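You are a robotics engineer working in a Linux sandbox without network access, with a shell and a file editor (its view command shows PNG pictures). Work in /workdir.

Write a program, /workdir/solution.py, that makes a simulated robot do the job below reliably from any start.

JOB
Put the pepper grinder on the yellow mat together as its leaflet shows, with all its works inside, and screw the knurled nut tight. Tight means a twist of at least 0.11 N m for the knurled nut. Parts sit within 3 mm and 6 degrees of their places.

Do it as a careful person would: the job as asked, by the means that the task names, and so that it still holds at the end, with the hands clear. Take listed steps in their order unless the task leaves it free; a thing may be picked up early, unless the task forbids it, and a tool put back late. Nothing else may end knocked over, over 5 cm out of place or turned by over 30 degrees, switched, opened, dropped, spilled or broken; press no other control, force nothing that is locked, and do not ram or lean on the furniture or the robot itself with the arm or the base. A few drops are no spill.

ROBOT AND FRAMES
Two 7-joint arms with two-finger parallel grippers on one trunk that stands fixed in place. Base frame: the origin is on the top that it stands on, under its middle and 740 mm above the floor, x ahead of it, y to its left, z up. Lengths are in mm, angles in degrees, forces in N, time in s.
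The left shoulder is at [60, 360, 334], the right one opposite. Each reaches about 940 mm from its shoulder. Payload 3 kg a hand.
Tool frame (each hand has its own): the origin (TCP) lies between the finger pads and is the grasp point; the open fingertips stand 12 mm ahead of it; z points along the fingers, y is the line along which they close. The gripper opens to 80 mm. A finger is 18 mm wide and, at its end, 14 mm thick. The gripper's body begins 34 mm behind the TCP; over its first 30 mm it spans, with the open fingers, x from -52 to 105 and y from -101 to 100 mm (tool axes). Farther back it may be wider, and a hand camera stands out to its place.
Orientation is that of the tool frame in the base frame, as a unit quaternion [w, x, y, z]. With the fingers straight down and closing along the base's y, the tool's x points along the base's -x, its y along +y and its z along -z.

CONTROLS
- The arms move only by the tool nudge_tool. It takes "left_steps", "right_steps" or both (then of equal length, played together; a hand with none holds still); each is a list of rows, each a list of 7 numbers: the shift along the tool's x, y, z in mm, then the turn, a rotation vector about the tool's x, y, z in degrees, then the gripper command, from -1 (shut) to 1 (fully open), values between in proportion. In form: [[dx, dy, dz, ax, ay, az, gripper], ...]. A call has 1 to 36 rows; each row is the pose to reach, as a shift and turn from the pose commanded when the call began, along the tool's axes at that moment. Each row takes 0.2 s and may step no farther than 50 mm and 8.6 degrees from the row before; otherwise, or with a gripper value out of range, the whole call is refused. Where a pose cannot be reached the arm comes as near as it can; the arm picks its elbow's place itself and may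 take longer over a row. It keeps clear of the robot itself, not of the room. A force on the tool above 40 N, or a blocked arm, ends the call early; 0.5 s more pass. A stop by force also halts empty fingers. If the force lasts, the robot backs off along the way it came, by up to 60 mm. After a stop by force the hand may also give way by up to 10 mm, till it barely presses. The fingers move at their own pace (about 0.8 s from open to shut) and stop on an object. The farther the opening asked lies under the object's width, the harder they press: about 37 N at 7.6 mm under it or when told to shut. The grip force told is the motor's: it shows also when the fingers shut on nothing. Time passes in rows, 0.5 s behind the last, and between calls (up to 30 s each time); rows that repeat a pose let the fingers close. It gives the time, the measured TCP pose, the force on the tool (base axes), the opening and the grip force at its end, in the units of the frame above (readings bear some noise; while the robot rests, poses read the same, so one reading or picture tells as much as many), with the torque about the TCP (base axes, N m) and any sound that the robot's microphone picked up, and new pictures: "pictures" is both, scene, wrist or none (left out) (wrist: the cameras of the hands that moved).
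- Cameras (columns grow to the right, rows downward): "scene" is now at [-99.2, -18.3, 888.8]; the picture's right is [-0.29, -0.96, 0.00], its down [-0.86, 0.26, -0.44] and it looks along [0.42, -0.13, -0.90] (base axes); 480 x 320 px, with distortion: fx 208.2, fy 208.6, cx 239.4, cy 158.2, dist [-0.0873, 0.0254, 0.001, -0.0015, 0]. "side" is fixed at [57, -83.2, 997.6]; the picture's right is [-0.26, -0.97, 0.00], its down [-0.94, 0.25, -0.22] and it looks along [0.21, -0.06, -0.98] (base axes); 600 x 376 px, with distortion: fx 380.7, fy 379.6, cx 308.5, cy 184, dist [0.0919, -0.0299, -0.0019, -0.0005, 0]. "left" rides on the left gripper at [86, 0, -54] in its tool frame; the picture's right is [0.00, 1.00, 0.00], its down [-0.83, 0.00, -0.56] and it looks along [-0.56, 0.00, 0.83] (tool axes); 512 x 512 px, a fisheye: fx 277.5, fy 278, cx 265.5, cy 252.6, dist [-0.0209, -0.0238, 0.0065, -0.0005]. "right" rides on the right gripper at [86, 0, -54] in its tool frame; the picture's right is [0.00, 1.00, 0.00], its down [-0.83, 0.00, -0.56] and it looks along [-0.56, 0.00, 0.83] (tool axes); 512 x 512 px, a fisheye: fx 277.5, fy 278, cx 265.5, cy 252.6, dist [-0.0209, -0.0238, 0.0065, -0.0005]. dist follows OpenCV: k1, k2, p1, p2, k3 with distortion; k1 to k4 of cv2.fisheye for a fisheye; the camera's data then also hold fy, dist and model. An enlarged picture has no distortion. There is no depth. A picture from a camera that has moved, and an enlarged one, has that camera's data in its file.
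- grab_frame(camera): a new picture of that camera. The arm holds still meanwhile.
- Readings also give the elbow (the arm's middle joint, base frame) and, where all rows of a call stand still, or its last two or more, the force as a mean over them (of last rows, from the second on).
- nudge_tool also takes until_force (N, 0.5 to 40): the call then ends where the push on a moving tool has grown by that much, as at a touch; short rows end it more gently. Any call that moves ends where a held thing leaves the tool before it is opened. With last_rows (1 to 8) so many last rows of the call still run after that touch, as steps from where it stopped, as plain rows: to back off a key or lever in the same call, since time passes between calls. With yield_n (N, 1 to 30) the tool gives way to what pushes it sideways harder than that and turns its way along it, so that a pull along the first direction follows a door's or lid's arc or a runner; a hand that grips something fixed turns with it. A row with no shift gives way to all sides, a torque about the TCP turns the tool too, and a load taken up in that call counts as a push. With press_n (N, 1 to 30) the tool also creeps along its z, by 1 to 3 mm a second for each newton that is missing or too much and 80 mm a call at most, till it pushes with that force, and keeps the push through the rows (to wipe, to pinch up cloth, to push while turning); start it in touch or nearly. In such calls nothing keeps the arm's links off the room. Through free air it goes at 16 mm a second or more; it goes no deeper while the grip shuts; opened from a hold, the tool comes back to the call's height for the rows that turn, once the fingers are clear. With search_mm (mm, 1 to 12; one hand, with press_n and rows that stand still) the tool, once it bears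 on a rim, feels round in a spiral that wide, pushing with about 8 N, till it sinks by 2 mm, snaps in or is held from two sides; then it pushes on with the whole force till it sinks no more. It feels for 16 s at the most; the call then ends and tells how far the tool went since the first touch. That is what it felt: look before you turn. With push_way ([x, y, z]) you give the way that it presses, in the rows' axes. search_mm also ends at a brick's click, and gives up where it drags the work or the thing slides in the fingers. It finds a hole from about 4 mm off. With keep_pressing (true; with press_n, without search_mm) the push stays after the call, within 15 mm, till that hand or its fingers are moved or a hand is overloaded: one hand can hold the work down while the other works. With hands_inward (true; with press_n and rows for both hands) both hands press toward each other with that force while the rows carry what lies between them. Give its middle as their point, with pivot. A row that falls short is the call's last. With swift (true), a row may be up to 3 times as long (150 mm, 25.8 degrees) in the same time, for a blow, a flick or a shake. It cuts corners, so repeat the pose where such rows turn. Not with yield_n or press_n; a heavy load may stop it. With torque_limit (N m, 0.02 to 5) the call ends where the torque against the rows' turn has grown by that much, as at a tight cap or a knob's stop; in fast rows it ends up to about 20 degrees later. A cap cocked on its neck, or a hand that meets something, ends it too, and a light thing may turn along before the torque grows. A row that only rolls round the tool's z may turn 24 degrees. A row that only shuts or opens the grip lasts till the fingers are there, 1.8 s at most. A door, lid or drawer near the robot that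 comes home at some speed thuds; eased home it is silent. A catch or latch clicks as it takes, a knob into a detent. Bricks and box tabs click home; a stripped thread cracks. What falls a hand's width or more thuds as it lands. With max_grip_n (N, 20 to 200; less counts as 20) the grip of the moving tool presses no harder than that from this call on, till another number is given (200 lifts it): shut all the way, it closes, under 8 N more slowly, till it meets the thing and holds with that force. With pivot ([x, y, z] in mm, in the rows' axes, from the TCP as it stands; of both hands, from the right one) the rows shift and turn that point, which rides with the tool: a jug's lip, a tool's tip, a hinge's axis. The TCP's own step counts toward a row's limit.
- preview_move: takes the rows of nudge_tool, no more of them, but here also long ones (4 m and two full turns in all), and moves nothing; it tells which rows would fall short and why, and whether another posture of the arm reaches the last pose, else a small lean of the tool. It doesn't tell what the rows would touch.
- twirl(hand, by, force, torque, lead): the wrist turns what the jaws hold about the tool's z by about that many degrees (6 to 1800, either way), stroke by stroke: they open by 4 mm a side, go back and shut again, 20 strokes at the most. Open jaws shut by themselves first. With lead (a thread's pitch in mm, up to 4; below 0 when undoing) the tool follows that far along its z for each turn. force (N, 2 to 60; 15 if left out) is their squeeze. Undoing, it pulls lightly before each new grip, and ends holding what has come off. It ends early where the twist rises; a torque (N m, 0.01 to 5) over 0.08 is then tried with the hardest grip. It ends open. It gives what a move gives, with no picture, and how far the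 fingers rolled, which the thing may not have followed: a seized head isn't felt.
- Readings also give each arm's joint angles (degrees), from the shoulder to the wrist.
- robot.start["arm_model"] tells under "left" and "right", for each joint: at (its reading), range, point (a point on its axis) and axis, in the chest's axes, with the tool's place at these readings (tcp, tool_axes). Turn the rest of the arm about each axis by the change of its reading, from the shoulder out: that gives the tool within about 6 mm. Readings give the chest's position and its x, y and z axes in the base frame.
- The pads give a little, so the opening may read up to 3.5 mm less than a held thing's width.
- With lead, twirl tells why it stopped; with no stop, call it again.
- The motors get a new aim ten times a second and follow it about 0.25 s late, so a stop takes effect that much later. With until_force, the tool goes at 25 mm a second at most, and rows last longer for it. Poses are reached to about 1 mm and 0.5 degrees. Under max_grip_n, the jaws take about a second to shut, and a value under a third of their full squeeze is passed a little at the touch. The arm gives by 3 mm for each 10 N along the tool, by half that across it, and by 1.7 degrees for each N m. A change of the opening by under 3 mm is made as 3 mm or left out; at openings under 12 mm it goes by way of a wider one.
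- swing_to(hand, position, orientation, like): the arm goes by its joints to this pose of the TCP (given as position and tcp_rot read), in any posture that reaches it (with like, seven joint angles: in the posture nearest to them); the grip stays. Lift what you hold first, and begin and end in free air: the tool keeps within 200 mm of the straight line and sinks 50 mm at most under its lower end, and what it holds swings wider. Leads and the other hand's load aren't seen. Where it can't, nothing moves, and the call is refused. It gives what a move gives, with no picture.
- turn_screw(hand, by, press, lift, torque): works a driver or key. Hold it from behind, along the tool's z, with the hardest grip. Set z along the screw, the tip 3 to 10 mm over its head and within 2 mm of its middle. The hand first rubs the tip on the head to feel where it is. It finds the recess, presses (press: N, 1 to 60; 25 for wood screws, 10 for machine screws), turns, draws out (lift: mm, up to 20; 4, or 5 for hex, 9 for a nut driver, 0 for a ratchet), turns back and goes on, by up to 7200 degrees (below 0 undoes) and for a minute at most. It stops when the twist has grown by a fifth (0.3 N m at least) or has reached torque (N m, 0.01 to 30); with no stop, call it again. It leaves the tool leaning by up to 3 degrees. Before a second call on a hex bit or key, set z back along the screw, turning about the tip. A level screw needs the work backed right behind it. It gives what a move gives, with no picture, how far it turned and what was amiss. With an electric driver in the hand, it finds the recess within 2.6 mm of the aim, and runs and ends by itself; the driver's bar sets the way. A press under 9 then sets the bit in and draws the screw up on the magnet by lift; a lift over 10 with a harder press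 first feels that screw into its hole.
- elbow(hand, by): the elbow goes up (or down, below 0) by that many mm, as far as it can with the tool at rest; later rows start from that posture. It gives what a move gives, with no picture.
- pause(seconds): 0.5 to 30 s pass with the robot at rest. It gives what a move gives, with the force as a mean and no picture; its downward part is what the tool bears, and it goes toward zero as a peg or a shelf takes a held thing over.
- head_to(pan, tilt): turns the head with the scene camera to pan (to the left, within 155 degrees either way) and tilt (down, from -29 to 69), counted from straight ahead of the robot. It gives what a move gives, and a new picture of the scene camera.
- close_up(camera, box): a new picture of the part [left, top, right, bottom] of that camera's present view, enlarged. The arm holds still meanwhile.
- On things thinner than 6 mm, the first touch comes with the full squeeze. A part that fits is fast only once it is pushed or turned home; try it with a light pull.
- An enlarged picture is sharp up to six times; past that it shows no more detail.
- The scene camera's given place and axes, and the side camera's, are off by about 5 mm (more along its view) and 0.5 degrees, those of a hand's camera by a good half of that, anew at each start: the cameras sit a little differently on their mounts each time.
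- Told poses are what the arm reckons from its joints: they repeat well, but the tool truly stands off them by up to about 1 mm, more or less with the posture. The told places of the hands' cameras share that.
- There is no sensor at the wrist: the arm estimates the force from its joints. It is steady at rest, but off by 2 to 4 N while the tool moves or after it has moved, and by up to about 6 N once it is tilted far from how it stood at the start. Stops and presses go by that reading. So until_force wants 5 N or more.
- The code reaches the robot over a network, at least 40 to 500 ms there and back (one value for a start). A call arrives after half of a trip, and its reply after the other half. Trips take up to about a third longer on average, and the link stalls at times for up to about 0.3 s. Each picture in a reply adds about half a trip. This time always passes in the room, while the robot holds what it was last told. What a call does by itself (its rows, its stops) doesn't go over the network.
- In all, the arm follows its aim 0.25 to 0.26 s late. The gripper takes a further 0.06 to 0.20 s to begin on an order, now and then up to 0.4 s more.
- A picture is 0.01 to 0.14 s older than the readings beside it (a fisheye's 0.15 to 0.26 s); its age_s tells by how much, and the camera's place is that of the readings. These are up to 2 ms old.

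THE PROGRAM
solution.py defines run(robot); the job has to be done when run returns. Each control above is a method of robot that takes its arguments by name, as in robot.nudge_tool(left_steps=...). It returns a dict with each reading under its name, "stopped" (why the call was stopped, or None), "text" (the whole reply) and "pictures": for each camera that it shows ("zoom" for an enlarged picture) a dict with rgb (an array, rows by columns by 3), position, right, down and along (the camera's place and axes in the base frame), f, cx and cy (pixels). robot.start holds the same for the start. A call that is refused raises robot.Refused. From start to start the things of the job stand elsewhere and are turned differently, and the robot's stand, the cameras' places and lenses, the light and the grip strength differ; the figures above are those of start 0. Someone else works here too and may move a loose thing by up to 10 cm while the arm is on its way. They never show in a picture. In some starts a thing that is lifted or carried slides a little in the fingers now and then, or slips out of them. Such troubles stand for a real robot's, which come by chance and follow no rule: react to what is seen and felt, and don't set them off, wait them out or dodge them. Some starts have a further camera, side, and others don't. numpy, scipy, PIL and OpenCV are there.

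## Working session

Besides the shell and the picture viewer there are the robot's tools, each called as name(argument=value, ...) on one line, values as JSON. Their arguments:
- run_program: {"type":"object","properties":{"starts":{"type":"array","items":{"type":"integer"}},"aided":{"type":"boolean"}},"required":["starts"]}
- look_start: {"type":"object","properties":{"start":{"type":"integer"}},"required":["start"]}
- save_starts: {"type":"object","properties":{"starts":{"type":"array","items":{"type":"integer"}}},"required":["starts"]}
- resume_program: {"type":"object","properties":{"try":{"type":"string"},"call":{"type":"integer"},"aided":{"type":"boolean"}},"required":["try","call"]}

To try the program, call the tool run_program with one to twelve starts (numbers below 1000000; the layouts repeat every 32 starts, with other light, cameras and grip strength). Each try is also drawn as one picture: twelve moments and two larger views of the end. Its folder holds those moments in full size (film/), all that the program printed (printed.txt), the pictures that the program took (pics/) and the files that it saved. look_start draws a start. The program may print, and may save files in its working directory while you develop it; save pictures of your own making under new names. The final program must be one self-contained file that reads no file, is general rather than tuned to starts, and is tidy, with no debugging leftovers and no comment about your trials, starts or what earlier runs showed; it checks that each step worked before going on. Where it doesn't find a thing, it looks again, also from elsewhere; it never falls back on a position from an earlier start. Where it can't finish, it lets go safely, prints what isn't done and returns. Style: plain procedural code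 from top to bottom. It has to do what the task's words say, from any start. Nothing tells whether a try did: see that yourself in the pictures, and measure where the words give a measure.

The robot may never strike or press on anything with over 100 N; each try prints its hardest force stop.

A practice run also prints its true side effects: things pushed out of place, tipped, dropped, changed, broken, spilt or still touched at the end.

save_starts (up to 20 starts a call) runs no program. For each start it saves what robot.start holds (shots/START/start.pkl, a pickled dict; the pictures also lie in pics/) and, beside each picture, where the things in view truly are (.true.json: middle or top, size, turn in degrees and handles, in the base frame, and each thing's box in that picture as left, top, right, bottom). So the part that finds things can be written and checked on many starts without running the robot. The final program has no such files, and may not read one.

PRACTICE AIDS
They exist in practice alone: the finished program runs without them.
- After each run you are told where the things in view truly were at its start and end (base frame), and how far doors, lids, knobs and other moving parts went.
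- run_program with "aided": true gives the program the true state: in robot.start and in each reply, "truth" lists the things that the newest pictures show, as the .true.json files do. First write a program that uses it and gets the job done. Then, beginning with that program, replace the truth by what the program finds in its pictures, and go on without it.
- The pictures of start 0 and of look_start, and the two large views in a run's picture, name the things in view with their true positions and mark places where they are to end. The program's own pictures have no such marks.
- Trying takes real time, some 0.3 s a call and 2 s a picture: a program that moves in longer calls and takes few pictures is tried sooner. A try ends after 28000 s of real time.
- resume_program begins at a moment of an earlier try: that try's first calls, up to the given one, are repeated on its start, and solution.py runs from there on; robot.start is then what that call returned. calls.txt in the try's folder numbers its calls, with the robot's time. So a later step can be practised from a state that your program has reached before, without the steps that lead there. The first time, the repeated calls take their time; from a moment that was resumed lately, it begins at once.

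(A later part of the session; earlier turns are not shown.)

run_program(starts=[80,81,82,83,84,85,86,87,88,89,90,91])

```text
start 80: the program ran to its end; ended at 1240 s after 673 calls; force stops 0; side effects: none; picture: runs/068_start80/film.png
truly, at the start (base frame, mm): grinder spindle middle [338.0, -108.0, 67.0], turned -150.0 degrees; grinding cone middle [412.0, -93.0, 9.0], turned -51.0 degrees; grinding ring middle [343.0, -288.0, 9.0], turned 36.0 degrees; grinder spring middle [184.0, -124.0, 10.0], turned -35.0 degrees; grinder body middle [158.0, -53.0, 43.0], turned -137.0 degrees; guide bush middle [171.0, -395.0, 6.0], turned -170.0 degrees; grinder head middle [260.0, -330.0, 18.0], turned 1.0 degrees; knurled nut middle [229.0, -157.0, 9.0], turned 177.0 degrees; leaflet middle [571.0, -222.0, 133.0], turned -90.0 degrees; cheese slate middle [375.0, 45.0, 7.0], turned -90.0 degrees; leaflet middle [584.0, 245.0, 133.0], turned -90.0 degrees; goat cheese box middle [375.0, 130.0, 14.0], turned -80.0 degrees; cheese safe roof middle [240.0, 82.0, 16.0], turned -90.0 degrees; leaflet middle [901.0, 55.0, 133.0], turned 90.0 degrees; cheese safe frame middle [278.0, 245.0, 57.0], turned -90.0 degrees
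truly, at the end (base frame, mm): grinder spindle middle [333.0, -105.0, 67.0], turned 44.0 degrees; grinding cone middle [333.0, -106.0, 15.0], turned 133.0 degrees; grinding ring middle [332.0, -106.0, 15.0], turned -112.0 degrees; grinder spring middle [332.0, -106.0, 33.0], turned -138.0 degrees; grinder body middle [333.0, -105.0, 49.0], turned -99.0 degrees; guide bush middle [332.0, -105.0, 92.0], turned 44.0 degrees; grinder head middle [333.0, -105.0, 110.0], turned -141.0 degrees; knurled nut middle [333.0, -105.0, 136.0], turned 179.0 degrees; cheese slate middle [375.0, 45.0, 7.0], turned -90.0 degrees; cheese safe roof middle [240.0, 82.0, 16.0], turned -90.0 degrees; goat cheese box middle [375.0, 130.0, 14.0], turned -80.0 degrees; gauze panel middle [338.0, 400.0, 48.0], turned -90.0 degrees; gauze panel middle [296.0, 400.0, 48.0], turned -90.0 degrees; leaflet middle [571.0, -222.0, 133.0], turned -90.0 degrees; gauze panel middle [254.0, 400.0, 48.0], turned -90.0 degrees; gauze panel middle [212.0, 400.0, 48.0], turned -90.0 degrees
Looking round again: the head had to make way.
Looking round again: the bush is not where it was.
Looking round again: the nut slipped out of the fingers.
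The pepper grinder is put together and its nut is tight.

start 81: the program ran to its end; ended at 1253 s after 689 calls; force stops 0; side effects: none; picture: runs/068_start81/film.png
truly, at the start (base frame, mm): grinder spindle middle [345.0, -250.0, 67.0], turned -6.0 degrees; grinding cone middle [281.0, -485.0, 9.0], turned 27.0 degrees; grinding ring middle [470.0, -444.0, 9.0], turned 63.0 degrees; grinder spring middle [229.0, -178.0, 10.0], turned -36.0 degrees; grinder body middle [88.0, -198.0, 43.0], turned 19.0 degrees; guide bush middle [263.0, -227.0, 6.0], turned -89.0 degrees; grinder head middle [408.0, -353.0, 18.0], turned -180.0 degrees; knurled nut middle [470.0, -320.0, 9.0], turned 107.0 degrees; leaflet middle [631.0, -272.0, 133.0], turned -87.0 degrees; cheese slate middle [425.0, -5.0, 7.0], turned -90.0 degrees; goat cheese box middle [425.0, 80.0, 14.0], turned -80.0 degrees; leaflet middle [634.0, 195.0, 133.0], turned -90.0 degrees; cheese safe roof middle [290.0, 32.0, 16.0], turned -90.0 degrees; cheese safe frame middle [328.0, 195.0, 57.0], turned -90.0 degrees
truly, at the end (base frame, mm): grinder spindle middle [414.0, -183.0, 67.0], turned -91.0 degrees; grinding cone middle [414.0, -183.0, 15.0], turned -1.0 degrees; grinding ring middle [414.0, -183.0, 15.0], turned 103.0 degrees; grinder body middle [414.0, -183.0, 49.0], turned -118.0 degrees; guide bush middle [414.0, -183.0, 92.0], turned 153.0 degrees; grinder head middle [414.0, -183.0, 110.0], turned 179.0 degrees; knurled nut middle [414.0, -183.0, 136.0], turned -132.0 degrees; cheese slate middle [426.0, 2.0, 7.0], turned -94.0 degrees; cheese safe roof middle [290.0, 32.0, 16.0], turned -90.0 degrees; goat cheese box middle [425.0, 80.0, 14.0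], turned -80.0 degrees; leaflet middle [631.0, -272.0, 133.0], turned -87.0 degrees; gauze panel middle [346.0, 350.0, 48.0], turned -90.0 degrees; gauze panel middle [388.0, 350.0, 48.0], turned -90.0 degrees; gauze panel middle [304.0, 350.0, 48.0], turned -90.0 degrees; gauze panel middle [262.0, 350.0, 48.0], turned -90.0 degrees; panel holder middle [325.0, 350.0, 9.0], turned -90.0 degrees
Looking round again: the spindle slipped out of the fingers.
Looking round again: the spindle is not where it was.
Looking round again: the toppled spindle has been turned.
Looking round again: the head slipped out of the fingers.
The pepper grinder is put together and its nut is tight.

start 82: the program ran to its end; ended at 1171 s after 674 calls; force stops 1, the hardest at 40 N; side effects: none; picture: runs/068_start82/film.png
truly, at the start (base frame, mm): grinder spindle middle [354.0, -580.0, 67.0], turned 177.0 degrees; grinding cone middle [424.0, -429.0, 9.0], turned -49.0 degrees; grinding ring middle [312.0, -448.0, 9.0], turned 151.0 degrees; grinder spring middle [390.0, -335.0, 10.0], turned 160.0 degrees; grinder body middle [265.0, -333.0, 43.0], turned -137.0 degrees; guide bush middle [225.0, -468.0, 6.0], turned 31.0 degrees; grinder head middle [150.0, -563.0, 18.0], turned -173.0 degrees; knurled nut middle [277.0, -674.0, 9.0], turned 0.0 degrees; leaflet middle [634.0, -5.0, 133.0], turned -90.0 degrees; goat cheese box middle [425.0, -120.0, 14.0], turned -80.0 degrees; leaflet middle [620.0, -476.0, 133.0], turned -85.0 degrees; cheese slate middle [425.0, -205.0, 7.0], turned -90.0 degrees; leaflet middle [951.0, -195.0, 133.0], turned 90.0 degrees; cheese safe frame middle [328.0, -5.0, 57.0], turned -90.0 degrees; gauze panel middle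 [388.0, 150.0, 48.0], turned -90.0 degrees; gauze panel middle [346.0, 150.0, 48.0], turned -90.0 degrees
truly, at the end (base frame, mm): grinder spindle middle [350.0, -587.0, 67.0], turned 46.0 degrees; grinding cone middle [350.0, -587.0, 15.0], turned 137.0 degrees; grinding ring middle [350.0, -587.0, 15.0], turned 20.0 degrees; grinder spring middle [350.0, -587.0, 33.0], turned -30.0 degrees; grinder body middle [350.0, -587.0, 49.0], turned -155.0 degrees; guide bush middle [350.0, -587.0, 92.0], turned -142.0 degrees; grinder head middle [350.0, -587.0, 110.0], turned 45.0 degrees; knurled nut middle [350.0, -587.0, 136.0], turned 97.0 degrees; leaflet middle [620.0, -476.0, 133.0], turned -85.0 degrees; gauze panel middle [346.0, 150.0, 48.0], turned -90.0 degrees; gauze panel middle [388.0, 150.0, 48.0], turned -90.0 degrees; gauze panel middle [304.0, 150.0, 48.0], turned -90.0 degrees; cheese slate middle [425.0, -205.0, 7.0], turned -90.0 degrees; gauze panel middle [262.0, 150.0, 48.0], turned -90.0 degrees
Looking round again: the body slipped out of the fingers.
Looking round again: the body had to be pushed aside.
Looking round again: the toppled body has been turned.
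Looking round again: the toppled body has been turned.
The pepper grinder is put together and its nut is tight.

start 83: the program ran to its end; ended at 1176 s after 608 calls; force stops 0; side effects: none; picture: runs/068_start83/film.png
truly, at the start (base frame, mm): grinder spindle middle [380.0, 4.0, 67.0], turned 55.0 degrees; grinding cone middle [357.0, -114.0, 9.0], turned -48.0 degrees; grinding ring middle [276.0, -366.0, 9.0], turned 26.0 degrees; grinder spring middle [333.0, -344.0, 10.0], turned -129.0 degrees; grinder body middle [145.0, -39.0, 43.0], turned -151.0 degrees; guide bush middle [225.0, -81.0, 6.0], turned 78.0 degrees; grinder head middle [463.0, -291.0, 18.0], turned -70.0 degrees; knurled nut middle [313.0, -216.0, 9.0], turned -109.0 degrees; cheese slate middle [425.0, 95.0, 7.0], turned -90.0 degrees; leaflet middle [637.0, -198.0, 133.0], turned -88.0 degrees; goat cheese box middle [425.0, 180.0, 14.0], turned -80.0 degrees; cheese safe roof middle [290.0, 132.0, 16.0], turned -90.0 degrees; leaflet middle [634.0, 295.0, 133.0], turned -90.0 degrees; leaflet middle [866.0, -500.0, 133.0], turned 90.0 degrees
truly, at the end (base frame, mm): grinder spindle middle [415.0, -183.0, 67.0], turned 98.0 degrees; grinding cone middle [415.0, -183.0, 15.0], turned 97.0 degrees; grinding ring middle [415.0, -183.0, 15.0], turned -97.0 degrees; grinder spring middle [415.0, -183.0, 33.0], turned 109.0 degrees; grinder body middle [415.0, -183.0, 49.0], turned -50.0 degrees; guide bush middle [415.0, -183.0, 92.0], turned -128.0 degrees; grinder head middle [415.0, -183.0, 110.0], turned -84.0 degrees; knurled nut middle [415.0, -183.0, 136.0], turned 157.0 degrees; leaflet middle [637.0, -198.0, 133.0], turned -88.0 degrees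; cheese slate middle [425.0, 95.0, 7.0], turned -90.0 degrees; gauze panel middle [346.0, 450.0, 48.0], turned -90.0 degrees; gauze panel middle [388.0, 450.0, 48.0], turned -90.0 degrees; gauze panel middle [304.0, 450.0, 48.0], turned -90.0 degrees; gauze panel middle [262.0, 450.0, 48.0], turned -90.0 degrees; cheese safe roof middle [290.0, 132.0, 16.0], turned -90.0 degrees; cheese safe frame middle [328.0, 295.0, 57.0], turned -90.0 degrees
Looking round again: the cone is not where it was.
The pepper grinder is put together and its nut is tight.

start 84: the program ran to its end; ended at 1091 s after 653 calls; force stops 0; side effects: none; picture: runs/068_start84/film.png
truly, at the start (base frame, mm): grinder spindle middle [341.0, -479.0, 67.0], turned -66.0 degrees; grinding cone middle [287.0, -592.0, 9.0], turned 18.0 degrees; grinding ring middle [173.0, -611.0, 9.0], turned -173.0 degrees; grinder spring middle [458.0, -506.0, 10.0], turned 147.0 degrees; grinder body middle [442.0, -389.0, 43.0], turned 144.0 degrees; guide bush middle [434.0, -633.0, 6.0], turned 33.0 degrees; grinder head middle [340.0, -381.0, 18.0], turned 35.0 degrees; knurled nut middle [415.0, -563.0, 9.0], turned -83.0 degrees; leaflet middle [634.0, -5.0, 133.0], turned -90.0 degrees; goat cheese box middle [425.0, -120.0, 14.0], turned -80.0 degrees; leaflet middle [626.0, -477.0, 133.0], turned -91.0 degrees; gauze panel middle [388.0, 150.0, 48.0], turned -90.0 degrees; cheese safe frame middle [328.0, -5.0, 57.0], turned -90.0 degrees; gauze panel middle [346.0, 150.0, 48.0], turned -90.0 degrees; cheese slate middle [425.0, -205.0, 7.0], turned -90.0 degrees; gauze panel middle [304.0, 150.0, 48.0], turned -90.0 degrees
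truly, at the end (base frame, mm): grinder spindle middle [356.0, -626.0, 67.0], turned 148.0 degrees; grinding cone middle [355.0, -626.0, 15.0], turned 58.0 degrees; grinding ring middle [355.0, -626.0, 15.0], turned 127.0 degrees; grinder spring middle [355.0, -626.0, 33.0], turned 126.0 degrees; grinder body middle [356.0, -626.0, 49.0], turned 160.0 degrees; guide bush middle [356.0, -626.0, 93.0], turned -129.0 degrees; grinder head middle [356.0, -627.0, 110.0], turned -35.0 degrees; knurled nut middle [356.0, -626.0, 136.0], turned 50.0 degrees; leaflet middle [626.0, -477.0, 133.0], turned -91.0 degrees; gauze panel middle [346.0, 150.0, 48.0], turned -90.0 degrees; gauze panel middle [388.0, 150.0, 48.0], turned -90.0 degrees; gauze panel middle [304.0, 150.0, 48.0], turned -90.0 degrees; gauze panel middle [262.0, 150.0, 48.0], turned -90.0 degrees
Looking round again: the spindle slipped out of the fingers.
Looking round again: the body is not where it was.
Looking round again: the head slipped out of the fingers.
The pepper grinder is put together and its nut is tight.

start 85: the program ran to its end; ended at 1616 s after 798 calls; force stops 0; side effects: none; picture: runs/068_start85/film.png
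truly, at the start (base frame, mm): grinder spindle middle [392.0, -295.0, 67.0], turned 65.0 degrees; grinding cone middle [262.0, -325.0, 9.0], turned -44.0 degrees; grinding ring middle [144.0, -602.0, 9.0], turned 32.0 degrees; grinder spring middle [370.0, -402.0, 10.0], turned -28.0 degrees; grinder body middle [283.0, -477.0, 43.0], turned -166.0 degrees; guide bush middle [449.0, -580.0, 6.0], turned -107.0 degrees; grinder head middle [466.0, -661.0, 18.0], turned -124.0 degrees; knurled nut middle [475.0, -400.0, 9.0], turned 70.0 degrees; leaflet middle [634.0, -5.0, 133.0], turned -90.0 degrees; leaflet middle [634.0, -500.0, 133.0], turned -90.0 degrees; goat cheese box middle [425.0, -120.0, 14.0], turned -80.0 degrees; gauze panel middle [388.0, 150.0, 48.0], turned -90.0 degrees; gauze panel middle [346.0, 150.0, 48.0], turned -90.0 degrees; cheese safe frame middle [328.0, -5.0, 57.0], turned -90.0 degrees; cheese slate middle [425.0, -205.0, 7.0], turned -90.0 degrees; gauze panel middle [304.0, 150.0, 48.0], turned -90.0 degrees
truly, at the end (base frame, mm): grinder spindle middle [342.0, -625.0, 67.0], turned 93.0 degrees; grinding cone middle [343.0, -625.0, 15.0], turned 92.0 degrees; grinding ring middle [342.0, -624.0, 15.0], turned -64.0 degrees; grinder spring middle [342.0, -625.0, 33.0], turned 175.0 degrees; grinder body middle [342.0, -625.0, 49.0], turned 39.0 degrees; guide bush middle [342.0, -625.0, 92.0], turned 39.0 degrees; grinder head middle [342.0, -625.0, 110.0], turned 90.0 degrees; knurled nut middle [342.0, -625.0, 136.0], turned -64.0 degrees; leaflet middle [634.0, -500.0, 133.0], turned -90.0 degrees; gauze panel middle [346.0, 150.0, 48.0], turned -90.0 degrees; gauze panel middle [388.0, 150.0, 48.0], turned -90.0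 degrees; gauze panel middle [304.0, 150.0, 48.0], turned -90.0 degrees; gauze panel middle [262.0, 150.0, 48.0], turned -90.0 degrees
Looking round again: the spindle slipped out of the fingers.
Looking round again: the fingers didn't shut on the bush.
Looking round again: the nut slipped out of the fingers.
Looking round again: the spindle is not where it was.
Looking round again: the nut slipped out of the fingers.
The pepper grinder is put together and its nut is tight.

start 86: the program ran to its end; ended at 2149 s after 1016 calls; force stops 0; side effects: none; picture: runs/068_start86/film.png
truly, at the start (base frame, mm): grinder spindle middle [290.0, -255.0, 67.0], turned -48.0 degrees; grinding cone middle [365.0, -388.0, 9.0], turned -129.0 degrees; grinding ring middle [384.0, -147.0, 9.0], turned -159.0 degrees; grinder spring middle [411.0, -66.0, 10.0], turned -111.0 degrees; grinder body middle [188.0, -241.0, 43.0], turned -24.0 degrees; guide bush middle [440.0, -345.0, 6.0], turned 38.0 degrees; grinder head middle [277.0, -401.0, 18.0], turned -120.0 degrees; knurled nut middle [368.0, -249.0, 9.0], turned -165.0 degrees; leaflet middle [638.0, -287.0, 133.0], turned -88.0 degrees; cheese slate middle [425.0, -5.0, 7.0], turned -90.0 degrees; leaflet middle [634.0, 195.0, 133.0], turned -90.0 degrees; goat cheese box middle [425.0, 80.0, 14.0], turned -80.0 degrees; cheese safe roof middle [290.0, 32.0, 16.0], turned -90.0 degrees
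truly, at the end (base frame, mm): grinder spindle middle [436.0, -453.0, 67.0], turned 134.0 degrees; grinding cone middle [436.0, -453.0, 15.0], turned -134.0 degrees; grinding ring middle [436.0, -453.0, 15.0], turned 144.0 degrees; grinder spring middle [436.0, -452.0, 33.0], turned 91.0 degrees; grinder body middle [436.0, -453.0, 49.0], turned -141.0 degrees; guide bush middle [436.0, -453.0, 92.0], turned -141.0 degrees; grinder head middle [436.0, -453.0, 110.0], turned -142.0 degrees; knurled nut middle [436.0, -453.0, 136.0], turned 123.0 degrees; leaflet middle [648.0, -287.0, 133.0], turned -90.0 degrees; gauze panel middle [346.0, 350.0, 48.0], turned -90.0 degrees; gauze panel middle [388.0, 350.0, 48.0], turned -90.0 degrees; gauze panel middle [304.0, 350.0, 48.0], turned -90.0 degrees; gauze panel middle [262.0, 350.0, 48.0], turned -90.0 degrees; panel holder middle [325.0, 350.0, 9.0], turned -90.0 degrees; cheese safe frame middle [328.0, 195.0, 57.0], turned -90.0 degrees
Looking round again: the cone slipped out of the fingers.
Looking round again: the cone slipped out of the fingers.
Looking round again: the toppled cone has been turned.
Looking round again: the toppled cone has been turned.
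Looking round again: the cone slipped out of the fingers.
Looking round again: the nut slipped out of the fingers.
Looking round again: the toppled nut has been turned.
The pepper grinder is put together and its nut is tight.

start 87: the program ran to its end; ended at 1170 s after 617 calls; force stops 0; side effects: none; picture: runs/068_start87/film.png
truly, at the start (base frame, mm): grinder spindle middle [358.0, -263.0, 67.0], turned 17.0 degrees; grinding cone middle [173.0, -267.0, 9.0], turned -55.0 degrees; grinding ring middle [432.0, 6.0, 9.0], turned -83.0 degrees; grinder spring middle [241.0, -236.0, 10.0], turned 128.0 degrees; grinder body middle [266.0, -121.0, 43.0], turned 101.0 degrees; guide bush middle [333.0, -179.0, 6.0], turned -121.0 degrees; grinder head middle [447.0, -292.0, 18.0], turned -130.0 degrees; knurled nut middle [291.0, -318.0, 9.0], turned 121.0 degrees; leaflet middle [633.0, -182.0, 133.0], turned -92.0 degrees; cheese slate middle [425.0, 95.0, 7.0], turned -90.0 degrees; goat cheese box middle [425.0, 180.0, 14.0], turned -80.0 degrees; leaflet middle [634.0, 295.0, 133.0], turned -90.0 degrees
truly, at the end (base frame, mm): grinder spindle middle [411.0, -120.0, 67.0], turned -96.0 degrees; grinding cone middle [411.0, -120.0, 15.0], turned -6.0 degrees; grinding ring middle [411.0, -120.0, 15.0], turned -141.0 degrees; grinder spring middle [411.0, -120.0, 33.0], turned 0.0 degrees; grinder body middle [411.0, -120.0, 49.0], turned -97.0 degrees; guide bush middle [411.0, -120.0, 92.0], turned -158.0 degrees; grinder head middle [411.0, -120.0, 110.0], turned -99.0 degrees; knurled nut middle [411.0, -120.0, 136.0], turned 126.0 degrees; cheese slate middle [425.0, 95.0, 7.0], turned -90.0 degrees; leaflet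 middle [633.0, -182.0, 133.0], turned -92.0 degrees; cheese safe roof middle [290.0, 132.0, 16.0], turned -90.0 degrees; goat cheese box middle [425.0, 180.0, 14.0], turned -80.0 degrees; gauze panel middle [346.0, 450.0, 48.0], turned -90.0 degrees; gauze panel middle [388.0, 450.0, 48.0], turned -90.0 degrees; gauze panel middle [304.0, 450.0, 48.0], turned -90.0 degrees; gauze panel middle [262.0, 450.0, 48.0], turned -90.0 degrees
Looking round again: the body is not where it was.
The pepper grinder is put together and its nut is tight.

start 88: the program ran to its end; ended at 1064 s after 530 calls; force stops 0; side effects: none; picture: runs/068_start88/film.png
truly, at the start (base frame, mm): grinder spindle middle [261.0, -67.0, 67.0], turned -3.0 degrees; grinding cone middle [233.0, -163.0, 9.0], turned 121.0 degrees; grinding ring middle [368.0, -346.0, 9.0], turned 24.0 degrees; grinder spring middle [335.0, -284.0, 10.0], turned 77.0 degrees; grinder body middle [433.0, -68.0, 43.0], turned 160.0 degrees; guide bush middle [441.0, -313.0, 6.0], turned -7.0 degrees; grinder head middle [423.0, -193.0, 18.0], turned -14.0 degrees; knurled nut middle [307.0, -232.0, 9.0], turned 12.0 degrees; leaflet middle [610.0, -172.0, 133.0], turned -86.0 degrees; cheese slate middle [425.0, 95.0, 7.0], turned -90.0 degrees; leaflet middle [634.0, 295.0, 133.0], turned -90.0 degrees; goat cheese box middle [425.0, 180.0, 14.0], turned -80.0 degrees; leaflet middle [951.0, 105.0, 133.0], turned 90.0 degrees
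truly, at the end (base frame, mm): grinder spindle middle [259.0, -69.0, 67.0], turned -144.0 degrees; grinding cone middle [259.0, -69.0, 15.0], turned -54.0 degrees; grinding ring middle [259.0, -69.0, 15.0], turned -59.0 degrees; grinder spring middle [259.0, -69.0, 33.0], turned -102.0 degrees; grinder body middle [259.0, -69.0, 49.0], turned -100.0 degrees; guide bush middle [259.0, -69.0, 92.0], turned -116.0 degrees; grinder head middle [259.0, -69.0, 110.0], turned -146.0 degrees; knurled nut middle [259.0, -69.0, 136.0], turned -41.0 degrees; cheese safe roof middle [290.0, 132.0, 16.0], turned -90.0 degrees; gauze panel middle [346.0, 450.0, 48.0], turned -90.0 degrees; gauze panel middle [388.0, 450.0, 48.0], turned -90.0 degrees; gauze panel middle [304.0, 450.0, 48.0], turned -90.0 degrees; cheese slate middle [425.0, 95.0, 7.0], turned -90.0 degrees; gauze panel middle [262.0, 450.0, 48.0], turned -90.0 degrees; cheese safe frame middle [328.0, 295.0, 57.0], turned -90.0 degrees; thumb nut middle [219.0, 260.0, 8.0], turned -90.0 degrees
The pepper grinder is put together and its nut is tight.

start 89: the program ran to its end; ended at 1057 s after 563 calls; force stops 0; side effects: none; picture: runs/068_start89/film.png
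truly, at the start (base frame, mm): grinder spindle middle [371.0, -219.0, 67.0], turned 113.0 degrees; grinding cone middle [221.0, -102.0, 9.0], turned 72.0 degrees; grinding ring middle [283.0, -292.0, 9.0], turned -161.0 degrees; grinder spring middle [233.0, -242.0, 10.0], turned -24.0 degrees; grinder body middle [333.0, -379.0, 43.0], turned -146.0 degrees; guide bush middle [375.0, -99.0, 6.0], turned 160.0 degrees; grinder head middle [277.0, -165.0, 18.0], turned -169.0 degrees; knurled nut middle [276.0, -238.0, 9.0], turned 19.0 degrees; leaflet middle [614.0, -150.0, 133.0], turned -92.0 degrees; cheese slate middle [425.0, 95.0, 7.0], turned -90.0 degrees; goat cheese box middle [425.0, 180.0, 14.0], turned -80.0 degrees; leaflet middle [634.0, 295.0, 133.0], turned -90.0 degrees; cheese safe roof middle [290.0, 132.0, 16.0], turned -90.0 degrees
truly, at the end (base frame, mm): grinder spindle middle [407.0, -211.0, 67.0], turned 164.0 degrees; grinding cone middle [408.0, -212.0, 15.0], turned -106.0 degrees; grinding ring middle [407.0, -212.0, 15.0], turned -6.0 degrees; grinder spring middle [407.0, -211.0, 33.0], turned -111.0 degrees; grinder body middle [407.0, -211.0, 49.0], turned 89.0 degrees; guide bush middle [407.0, -211.0, 93.0], turned -65.0 degrees; grinder head middle [407.0, -211.0, 110.0], turned -13.0 degrees; knurled nut middle [407.0, -211.0, 136.0], turned -109.0 degrees; leaflet middle [614.0, -150.0, 133.0], turned -92.0 degrees; gauze panel middle [346.0, 450.0, 48.0], turned -90.0 degrees; gauze panel middle [388.0, 450.0, 48.0], turned -90.0 degrees; gauze panel middle [304.0, 450.0, 48.0], turned -90.0 degrees; cheese slate middle [425.0, 95.0, 7.0], turned -90.0 degrees; gauze panel middle [262.0, 450.0, 48.0], turned -90.0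 degrees; cheese safe frame middle [328.0, 295.0, 57.0], turned -90.0 degrees; panel holder middle [325.0, 450.0, 9.0], turned -90.0 degrees
The pepper grinder is put together and its nut is tight.

start 90: the program ran to its end; ended at 1376 s after 689 calls; force stops 0; side effects: none; picture: runs/068_start90/film.png
truly, at the start (base frame, mm): grinder spindle middle [244.0, -307.0, 67.0], turned -156.0 degrees; grinding cone middle [291.0, -102.0, 9.0], turned 170.0 degrees; grinding ring middle [221.0, -44.0, 9.0], turned -71.0 degrees; grinder spring middle [418.0, -73.0, 10.0], turned 81.0 degrees; grinder body middle [304.0, -187.0, 43.0], turned 115.0 degrees; guide bush middle [409.0, -230.0, 6.0], turned 24.0 degrees; grinder head middle [444.0, -319.0, 18.0], turned 90.0 degrees; knurled nut middle [351.0, -399.0, 9.0], turned 162.0 degrees; leaflet middle [604.0, -195.0, 133.0], turned -94.0 degrees; cheese slate middle [425.0, 95.0, 7.0], turned -90.0 degrees; goat cheese box middle [425.0, 180.0, 14.0], turned -80.0 degrees; leaflet middle [634.0, 295.0, 133.0], turned -90.0 degrees; cheese safe roof middle [290.0, 132.0, 16.0], turned -90.0 degrees; cheese safe frame middle [328.0, 295.0, 57.0], turned -90.0 degrees
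truly, at the end (base frame, mm): grinder spindle middle [357.0, -69.0, 67.0], turned 113.0 degrees; grinding cone middle [357.0, -69.0, 15.0], turned -66.0 degrees; grinding ring middle [357.0, -68.0, 15.0], turned 102.0 degrees; grinder spring middle [357.0, -68.0, 33.0], turned -4.0 degrees; grinder body middle [357.0, -69.0, 49.0], turned -28.0 degrees; guide bush middle [357.0, -69.0, 92.0], turned 97.0 degrees; grinder head middle [357.0, -69.0, 110.0], turned -68.0 degrees; knurled nut middle [357.0, -69.0, 136.0], turned -156.0 degrees; cheese safe roof middle [290.0, 132.0, 16.0], turned -90.0 degrees; cheese slate middle [425.0, 95.0, 7.0], turned -90.0 degrees; goat cheese box middle [425.0, 180.0, 14.0], turned -80.0 degrees; gauze panel middle [346.0, 450.0, 48.0], turned -90.0 degrees; gauze panel middle [388.0, 450.0, 48.0], turned -90.0 degrees; gauze panel middle [304.0, 450.0, 48.0], turned -90.0 degrees; gauze panel middle [262.0, 450.0, 48.0], turned -90.0 degrees; leaflet middle [604.0, -195.0, 133.0], turned -94.0 degrees
Looking round again: the spindle slipped out of the fingers.
Looking round again: the spring is not where it was.
Looking round again: the bush slipped out of the fingers.
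The pepper grinder is put together and its nut is tight.

start 91: the program ran to its end; ended at 1119 s after 591 calls; force stops 0; side effects: none; picture: runs/068_start91/film.png
truly, at the start (base frame, mm): grinder spindle middle [362.0, -378.0, 67.0], turned 180.0 degrees; grinding cone middle [174.0, -538.0, 9.0], turned -84.0 degrees; grinding ring middle [397.0, -502.0, 9.0], turned -118.0 degrees; grinder spring middle [316.0, -582.0, 10.0], turned 126.0 degrees; grinder body middle [267.0, -353.0, 43.0], turned -4.0 degrees; guide bush middle [348.0, -439.0, 6.0], turned 93.0 degrees; grinder head middle [186.0, -623.0, 18.0], turned -52.0 degrees; knurled nut middle [369.0, -644.0, 9.0], turned -148.0 degrees; leaflet middle [634.0, -5.0, 133.0], turned -90.0 degrees; leaflet middle [626.0, -477.0, 133.0], turned -94.0 degrees; goat cheese box middle [425.0, -120.0, 14.0], turned -80.0 degrees; cheese slate middle [425.0, -205.0, 7.0], turned -90.0 degrees; cheese safe frame middle [328.0, -5.0, 57.0], turned -90.0 degrees; gauze panel middle [388.0, 150.0, 48.0], turned -90.0 degrees; gauze panel middle [346.0, 150.0, 48.0], turned -90.0 degrees
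truly, at the end (base frame, mm): grinder spindle middle [447.0, -348.0, 67.0], turned -11.0 degrees; grinding cone middle [448.0, -347.0, 15.0], turned 168.0 degrees; grinding ring middle [447.0, -347.0, 15.0], turned -9.0 degrees; grinder spring middle [447.0, -347.0, 33.0], turned -114.0 degrees; grinder body middle [447.0, -347.0, 49.0], turned 70.0 degrees; guide bush middle [447.0, -347.0, 92.0], turned 164.0 degrees; grinder head middle [448.0, -347.0, 110.0], turned 75.0 degrees; knurled nut middle [447.0, -348.0, 136.0], turned -45.0 degrees; cheese slate middle [425.0, -205.0, 7.0], turned -90.0 degrees; cheese safe roof middle [290.0, -168.0, 16.0], turned -90.0 degrees; goat cheese box middle [425.0, -120.0, 14.0], turned -80.0 degrees; leaflet middle [626.0, -477.0, 133.0], turned -94.0 degrees; cheese safe frame middle [328.0, -5.0, 57.0], turned -90.0 degrees; gauze panel middle [346.0, 150.0, 48.0], turned -90.0 degrees; gauze panel middle [388.0, 150.0, 48.0], turned -90.0 degrees; gauze panel middle [304.0, 150.0, 48.0], turned -90.0 degrees
Looking round again: the spindle is not where it was.
The pepper grinder is put together and its nut is tight.
```

```bash
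cd /workdir && ls runs/068_start82 && grep -n -i "force" runs/068_start82/calls.txt | head -5; wc -l runs/068_start82/calls.txt; head -c 1500 runs/068_start82/calls.txt; ls runs | grep -c .
```

```text
calls.txt
film
film.png
pics
printed.txt
solution.py
674 runs/068_start82/calls.txt
1 6.7 s nudge_tool
2 10.4 s swing_to
3 13.4 s nudge_tool
4 14.4 s nudge_tool
5 17.3 s swing_to
6 17.4 s grab_frame
7 18.4 s nudge_tool
8 19.2 s swing_to
9 19.2 s grab_frame
10 19.3 s close_up
11 19.4 s close_up
12 19.6 s close_up
13 19.7 s close_up
14 19.8 s close_up
15 19.9 s close_up
16 20.0 s close_up
17 20.1 s close_up
18 20.2 s close_up
19 21.9 s nudge_tool
20 27.3 s swing_to
21 27.4 s grab_frame
22 27.5 s close_up
23 27.6 s close_up
24 27.7 s close_up
25 27.8 s close_up
26 27.9 s close_up
27 28.0 s close_up
28 28.1 s close_up
29 28.2 s close_up
30 28.3 s close_up
31 38.5 s swing_to
32 38.5 s preview_move
33 40.9 s nudge_tool
34 40.9 s close_up
35 42.6 s nudge_tool
36 45.4 s swing_to
37 45.4 s preview_move
38 47.8 s nudge_tool
39 47.9 s close_up
40 49.5 s nudge_tool
41 52.8 s swing_to
42 52.9 s preview_move
43 56.2 s nudge_tool
44 56.3 s close_up
45 61.0 s nudge_tool
46 65.9 s swing_to
47 66.0 s preview_move
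48 72.5 s nudge_tool
49 72.5 s close_up
50 74.8 s nudge_tool
51 76.6 s swing_to
52 76.7 s preview_move
53 83.7 s nudge_tool
54 83.8 s close_up
55 86.5 s nudge_tool
56 89.5 s swing_to
57 89.6 s preview_move
58 96.7 s nudge_tool
59 96.7 s close_up
60 99.5 s nudge_tool
61 102.6 s swing_to
62 102.7 s preview_move
63 109.7 s nudge_tool
64 109.8 s close_up
65 127.7 s nudge_tool
66 131.8 s swing_to
67 131.9 s preview_move
68 138.4 s nudge_tool
69 138.5 s close_up
70 139.8 s nudge_tool
71 142.2 s nudge_tool
72 143.6 s nudge_tool
73 144.9 s nudge_tool
74 146.5 s nudge_tool
75148
```

View /workdir/runs/068_start82/film.png

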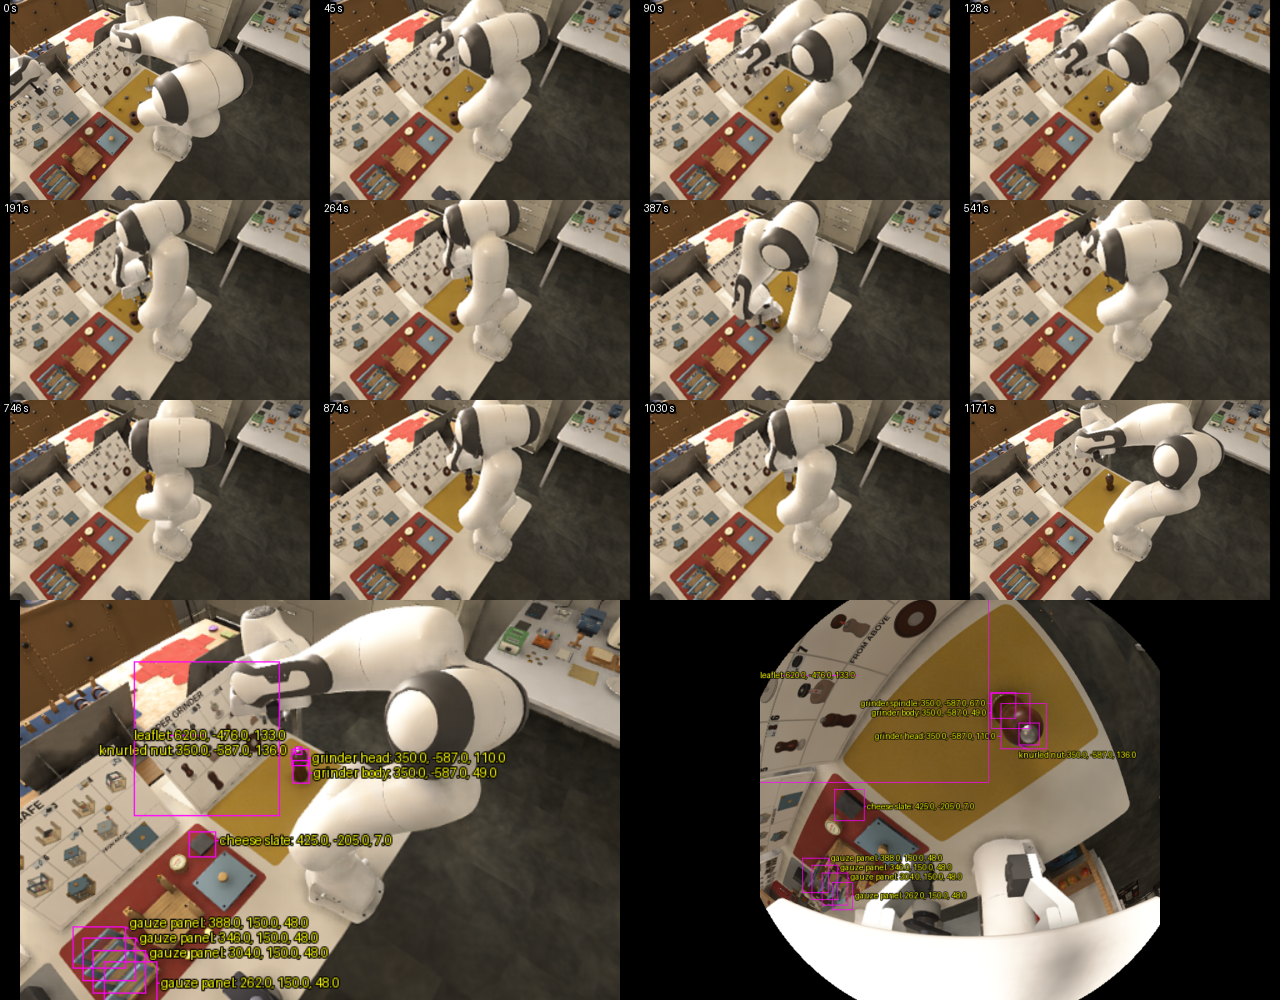

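```bash
cd /workdir && ls runs/068_start81/pics | grep png | wc -l; ls runs/068_start81/pics | grep png | tr '\n' ' ' | cut -c1-4000; cat mont.py; grep -v "nudge_tool\|close_up\|swing_to\|preview\|grab_frame" runs/068_start82/calls.txt | head; cat runs/068_start82/printed.txt
```

```text
190
000_left.png 000_right.png 000_scene.png 000_side.png 008_right.png 012_right.png 013_zoom.png 014_zoom.png 015_zoom.png 016_zoom.png 017_zoom.png 018_zoom.png 019_zoom.png 020_zoom.png 021_zoom.png 025_right.png 026_zoom.png 027_zoom.png 028_zoom.png 029_zoom.png 030_zoom.png 031_zoom.png 032_zoom.png 033_zoom.png 034_zoom.png 040_zoom.png 047_zoom.png 052_right.png 053_zoom.png 054_zoom.png 055_zoom.png 057_zoom.png 058_zoom.png 059_zoom.png 060_zoom.png 061_zoom.png 062_zoom.png 066_right.png 067_zoom.png 068_zoom.png 069_zoom.png 070_zoom.png 071_zoom.png 072_zoom.png 073_zoom.png 074_zoom.png 075_zoom.png 081_zoom.png 087_zoom.png 093_zoom.png 099_zoom.png 104_right.png 105_zoom.png 106_zoom.png 107_zoom.png 108_zoom.png 109_zoom.png 110_zoom.png 111_zoom.png 112_zoom.png 113_zoom.png 117_right.png 118_zoom.png 119_zoom.png 120_zoom.png 121_zoom.png 122_zoom.png 123_zoom.png 124_zoom.png 125_zoom.png 126_zoom.png 131_zoom.png 137_zoom.png 143_zoom.png 148_zoom.png 154_zoom.png 161_zoom.png 166_zoom.png 174_right.png 175_zoom.png 176_zoom.png 177_zoom.png 178_zoom.png 179_zoom.png 180_zoom.png 182_zoom.png 183_zoom.png 184_zoom.png 187_right.png 188_zoom.png 189_zoom.png 190_zoom.png 191_zoom.png 192_zoom.png 193_zoom.png 194_zoom.png 195_zoom.png 196_zoom.png 201_zoom.png 206_zoom.png 212_zoom.png 217_zoom.png 223_zoom.png 229_zoom.png 235_zoom.png 237_zoom.png 238_zoom.png 250_zoom.png 251_zoom.png 256_zoom.png 263_zoom.png 268_zoom.png 270_zoom.png 271_zoom.png 283_zoom.png 284_zoom.png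 290_zoom.png 296_zoom.png 301_zoom.png 303_zoom.png 304_zoom.png 316_zoom.png 317_zoom.png 322_zoom.png 329_zoom.png 334_zoom.png 336_zoom.png 337_zoom.png 349_zoom.png 350_zoom.png 355_zoom.png 361_zoom.png 367_zoom.png 369_zoom.png 370_zoom.png 381_zoom.png 383_zoom.png 405_zoom.png 406_zoom.png 411_zoom.png 419_right.png 420_zoom.png 421_zoom.png 422_zoom.png 423_zoom.png 424_zoom.png 425_zoom.png 426_zoom.png 427_zoom.png 428_zoom.png 431_right.png 432_zoom.png 434_zoom.png 435_zoom.png 436_zoom.png 437_zoom.png 438_zoom.png 439_zoom.png 440_zoom.png 441_zoom.png 445_zoom.png 451_zoom.png 456_zoom.png 458_zoom.png 459_zoom.png 471_zoom.png 486_zoom.png 487_zoom.png 492_zoom.png 498_zoom.png 503_zoom.png 505_zoom.png 506_zoom.png 517_zoom.png 526_zoom.png 536_zoom.png 545_zoom.png 555_zoom.png 564_zoom.png 574_zoom.png 583_zoom.png 585_zoom.png 603_zoom.png 623_zoom.png 641_zoom.png 655_zoom.png 673_zoom.png 695_zoom.png 713_zoom.png 735_zoom.png 
import sys,glob
from PIL import Image,ImageDraw
def mont(files,cols=4,size=None,out='m.png'):
    ims=[Image.open(f).convert('RGB') for f in files]
    w=size or max(i.width for i in ims)
    if size: ims=[i.resize((size,int(i.height*size/i.width)),Image.LANCZOS) for i in ims]
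    h=max(i.height for i in ims)
    rows=(len(ims)+cols-1)//cols
    M=Image.new('RGB',(w*min(cols,len(ims)),h*rows))
    for k,(i,f) in enumerate(zip(ims,files)):
        ImageDraw.Draw(i).text((3,3),f.split('/')[-1],fill=(255,0,255))
        M.paste(i,(k%cols*w,k//cols*h))
    M.save(out)
if __name__=='__main__':
    mont(sys.argv[3:],int(sys.argv[1]),int(sys.argv[2]) or None)
Looking round again: the body slipped out of the fingers.
Looking round again: the body had to be pushed aside.
Looking round again: the toppled body has been turned.
Looking round again: the toppled body has been turned.
The pepper grinder is put together and its nut is tight.
```

```bash
cd /workdir && P=runs/068_start81/pics; python mont.py 4 320 $P/296_zoom.png $P/301_zoom.png $P/316_zoom.png $P/317_zoom.png $P/329_zoom.png $P/334_zoom.png $P/349_zoom.png $P/350_zoom.png $P/381_zoom.png $P/411_zoom.png $P/492_zoom.png $P/735_zoom.png
```

```text
(no output)
```

View /workdir/m.png

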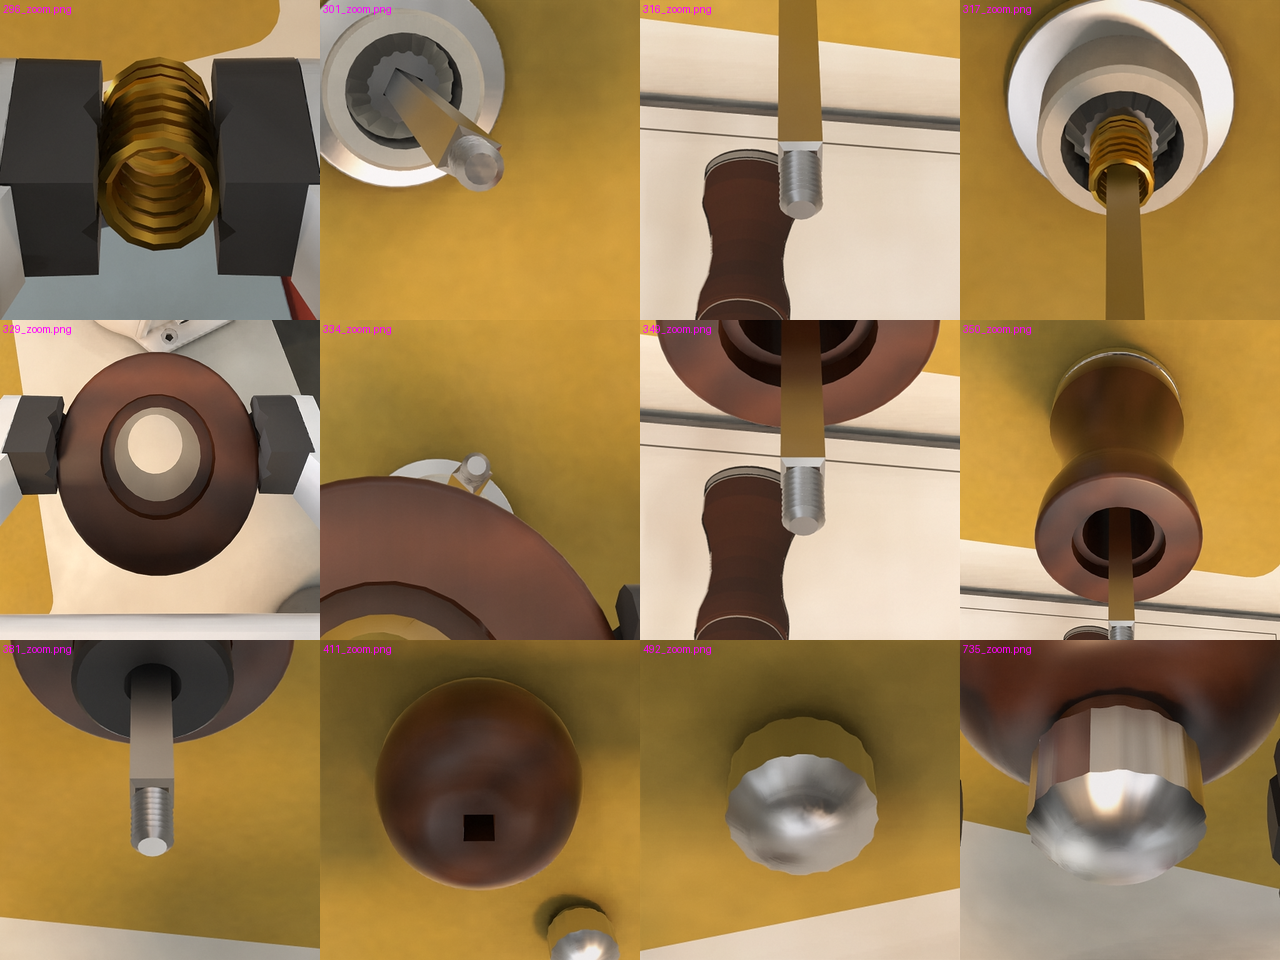

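```bash
cd /workdir && cat /tmp/p.txt; for r in 067_start65 067_start71 067_start7 066_start28; do echo == $r; ls runs/$r; grep -h "REL\|DBG net\|DBG insert head\|DBG press head" runs/$r/log.txt runs/$r/printed.txt 2>/dev/null | cut -c1-160 | awk '!s[$0]++' | head -40; done
```

```text
_lan=look_at_nut
def look_at_nut(job,arm):
    r=_lan(job,arm); print('  REL head',(TRUTH['head'][3]-TRUTH['spindle'][3]+45)%90-45,RAW['head']['foot_top_z'],RAW['nut']['foot_top_z'],'seen %.1f'%r); return r
_is=is_seated
def is_seated(job,arm,name,*a):
    r=_is(job,arm,name,*a)
    if name in('head','cone'): print('  REL seated',name,(TRUTH[name][3]-TRUTH['spindle'][3]+45)%90-45,RAW[name]['foot_top_z'],'spindle yaw error',(job.places['spindle'][5]-TRUTH['spindle'][3]+45)%90-45)
    return r
== 067_start65
calls.txt
film
film.png
log.pkl
log.txt
pics
printed.txt
solution.py
survey1.pkl
  REL seated cone 0.0 [6.0, 23.0] spindle yaw error 0.5215515579333783
DBG insert head (np.float64(0.0), np.float64(0.0)) depth 39.590166264539135 of 42.299995546198375 [ 2.4 -0.8  0.3]
DBG press head 7 1.9355200682654186 [ 0.5 -2.   9.1] [94.0, 130.0]
DBG press head 10 1.5355200682654413 [-1.1 -2.4 14.2] [94.0, 130.0]
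DBG press head 20 -0.4644799317345587 [-0.5 -2.1 19. ] [92.0, 128.0]
  REL seated head 4.0 [92.0, 128.0] spindle yaw error -0.040200971592383894
  REL head 2.0 [92.0, 128.0] [133.0, 150.0] seen 4.3
  REL head 2.0 [92.0, 128.0] [132.0, 149.0] seen 3.6
  REL head 2.0 [92.0, 128.0] [132.0, 149.0] seen 2.8
  REL head 2.0 [92.0, 128.0] [131.0, 148.0] seen 1.9
  REL head 2.0 [92.0, 128.0] [130.0, 147.0] seen 1.2
  REL head 2.0 [92.0, 128.0] [129.0, 146.0] seen 0.5
  REL head 2.0 [92.0, 128.0] [128.0, 145.0] seen -0.1
  REL head 2.0 [92.0, 128.0] [128.0, 145.0] seen -0.9
DBG net 0.17359174231845984 9.5
  REL head 1.0 [92.0, 128.0] [128.0, 145.0] seen -0.8
  REL head 1.0 [92.0, 128.0] [128.0, 145.0] seen -0.9
DBG net 0.1369327465556426 9.5
  REL head 1.0 [92.0, 128.0] [128.0, 145.0] seen -1.0
  REL head 1.0 [92.0, 128.0] [128.0, 145.0] seen -1.1
DBG net 0.2234927939375839 10.0
  REL head 0.0 [92.0, 128.0] [128.0, 145.0] seen -1.0
== 067_start71
calls.txt
film
film.png
log.pkl
log.txt
pics
printed.txt
solution.py
survey1.pkl
survey2.pkl
  REL seated cone 0.0 [6.0, 23.0] spindle yaw error 0.10126884745615428
DBG insert head (np.float64(0.0), np.float64(0.0)) depth 42.22493570463439 of 42.299998576507434 [ 2.3 -0.6 -0.1]
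DBG press head 7 0.06735576042296998 [-0.6 -1.5  4.4] [92.0, 128.0]
DBG press head 10 0.06735576042296998 [-1.4 -3.2 10.9] [92.0, 128.0]
DBG press head 20 -0.13264423957704707 [-2.5 -4.5 20.4] [92.0, 128.0]
  REL seated head 3.0 [92.0, 128.0] spindle yaw error -0.275734505233423
  REL head -2.0 [92.0, 128.0] [133.0, 150.0] seen 4.2
  REL head -2.0 [92.0, 128.0] [132.0, 149.0] seen 3.4
  REL head -1.0 [92.0, 128.0] [132.0, 149.0] seen 2.7
  REL head -2.0 [92.0, 128.0] [131.0, 148.0] seen 2.1
  REL head -1.0 [92.0, 128.0] [130.0, 147.0] seen 1.2
  REL head -1.0 [92.0, 128.0] [129.0, 146.0] seen 0.6
  REL head -1.0 [92.0, 128.0] [129.0, 146.0] seen -0.5
  REL head -1.0 [92.0, 128.0] [128.0, 145.0] seen -0.8
  REL head -1.0 [92.0, 128.0] [128.0, 145.0] seen -0.9
DBG net 0.15294709409356058 9.5
  REL head -2.0 [92.0, 128.0] [128.0, 145.0] seen -1.1
  REL head -2.0 [92.0, 128.0] [128.0, 145.0] seen -1.3
DBG net 0.1622171400707361 10.0
  REL head -3.0 [92.0, 128.0] [128.0, 145.0] seen -1.1
DBG net 0.1447626020881019 10.0
  REL head -3.0 [92.0, 128.0] [128.0, 145.0] seen -0.9
== 067_start7
calls.txt
film
film.png
log.pkl
log.txt
pics
printed.txt
solution.py
survey1.pkl
  REL seated cone -1.0 [6.0, 23.0] spindle yaw error 0.13085544735152155
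DBG insert head (np.float64(0.0), np.float64(0.0)) depth 42.62319118185937 of 42.299983728854386 [-0.2 -1.   0.3]
DBG press head 7 0.38038663402352313 [-0.4 -0.9  5.4] [92.0, 128.0]
DBG press head 10 0.2803866340235288 [-1.6 -0.2 12.8] [92.0, 128.0]
DBG press head 20 -0.2196133659764712 [-2.6 -2.7 22. ] [92.0, 128.0]
  REL seated head 4.0 [92.0, 128.0] spindle yaw error 0.1973377603882298
  REL head 2.0 [92.0, 128.0] [133.0, 150.0] seen 4.7
  REL head 3.0 [92.0, 128.0] [132.0, 149.0] seen 3.9
  REL head 3.0 [92.0, 128.0] [132.0, 149.0] seen 3.3
  REL head 3.0 [92.0, 128.0] [131.0, 148.0] seen 2.1
  REL head 2.0 [92.0, 128.0] [130.0, 147.0] seen 1.4
  REL head 2.0 [92.0, 128.0] [129.0, 146.0] seen 0.7
  REL head 2.0 [92.0, 128.0] [129.0, 146.0] seen -0.2
  REL head 2.0 [92.0, 128.0] [128.0, 145.0] seen -0.7
  REL head 2.0 [92.0, 128.0] [128.0, 145.0] seen -0.8
DBG net 0.1540831019232549 9.5
  REL head 1.0 [92.0, 128.0] [128.0, 145.0] seen -1.2
  REL head 1.0 [92.0, 128.0] [128.0, 145.0] seen -1.0
DBG net 0.1832656046764175 10.0
  REL head 0.0 [92.0, 128.0] [128.0, 145.0] seen -0.9
  REL head 0.0 [92.0, 128.0] [128.0, 145.0] seen -0.7
DBG net 0.15758966414805092 10.0
  REL head 0.0 [92.0, 128.0] [128.0, 145.0] seen -1.0
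== 066_start28
calls.txt
film
film.png
log.pkl
log.txt
pics
printed.txt
solution.py
```

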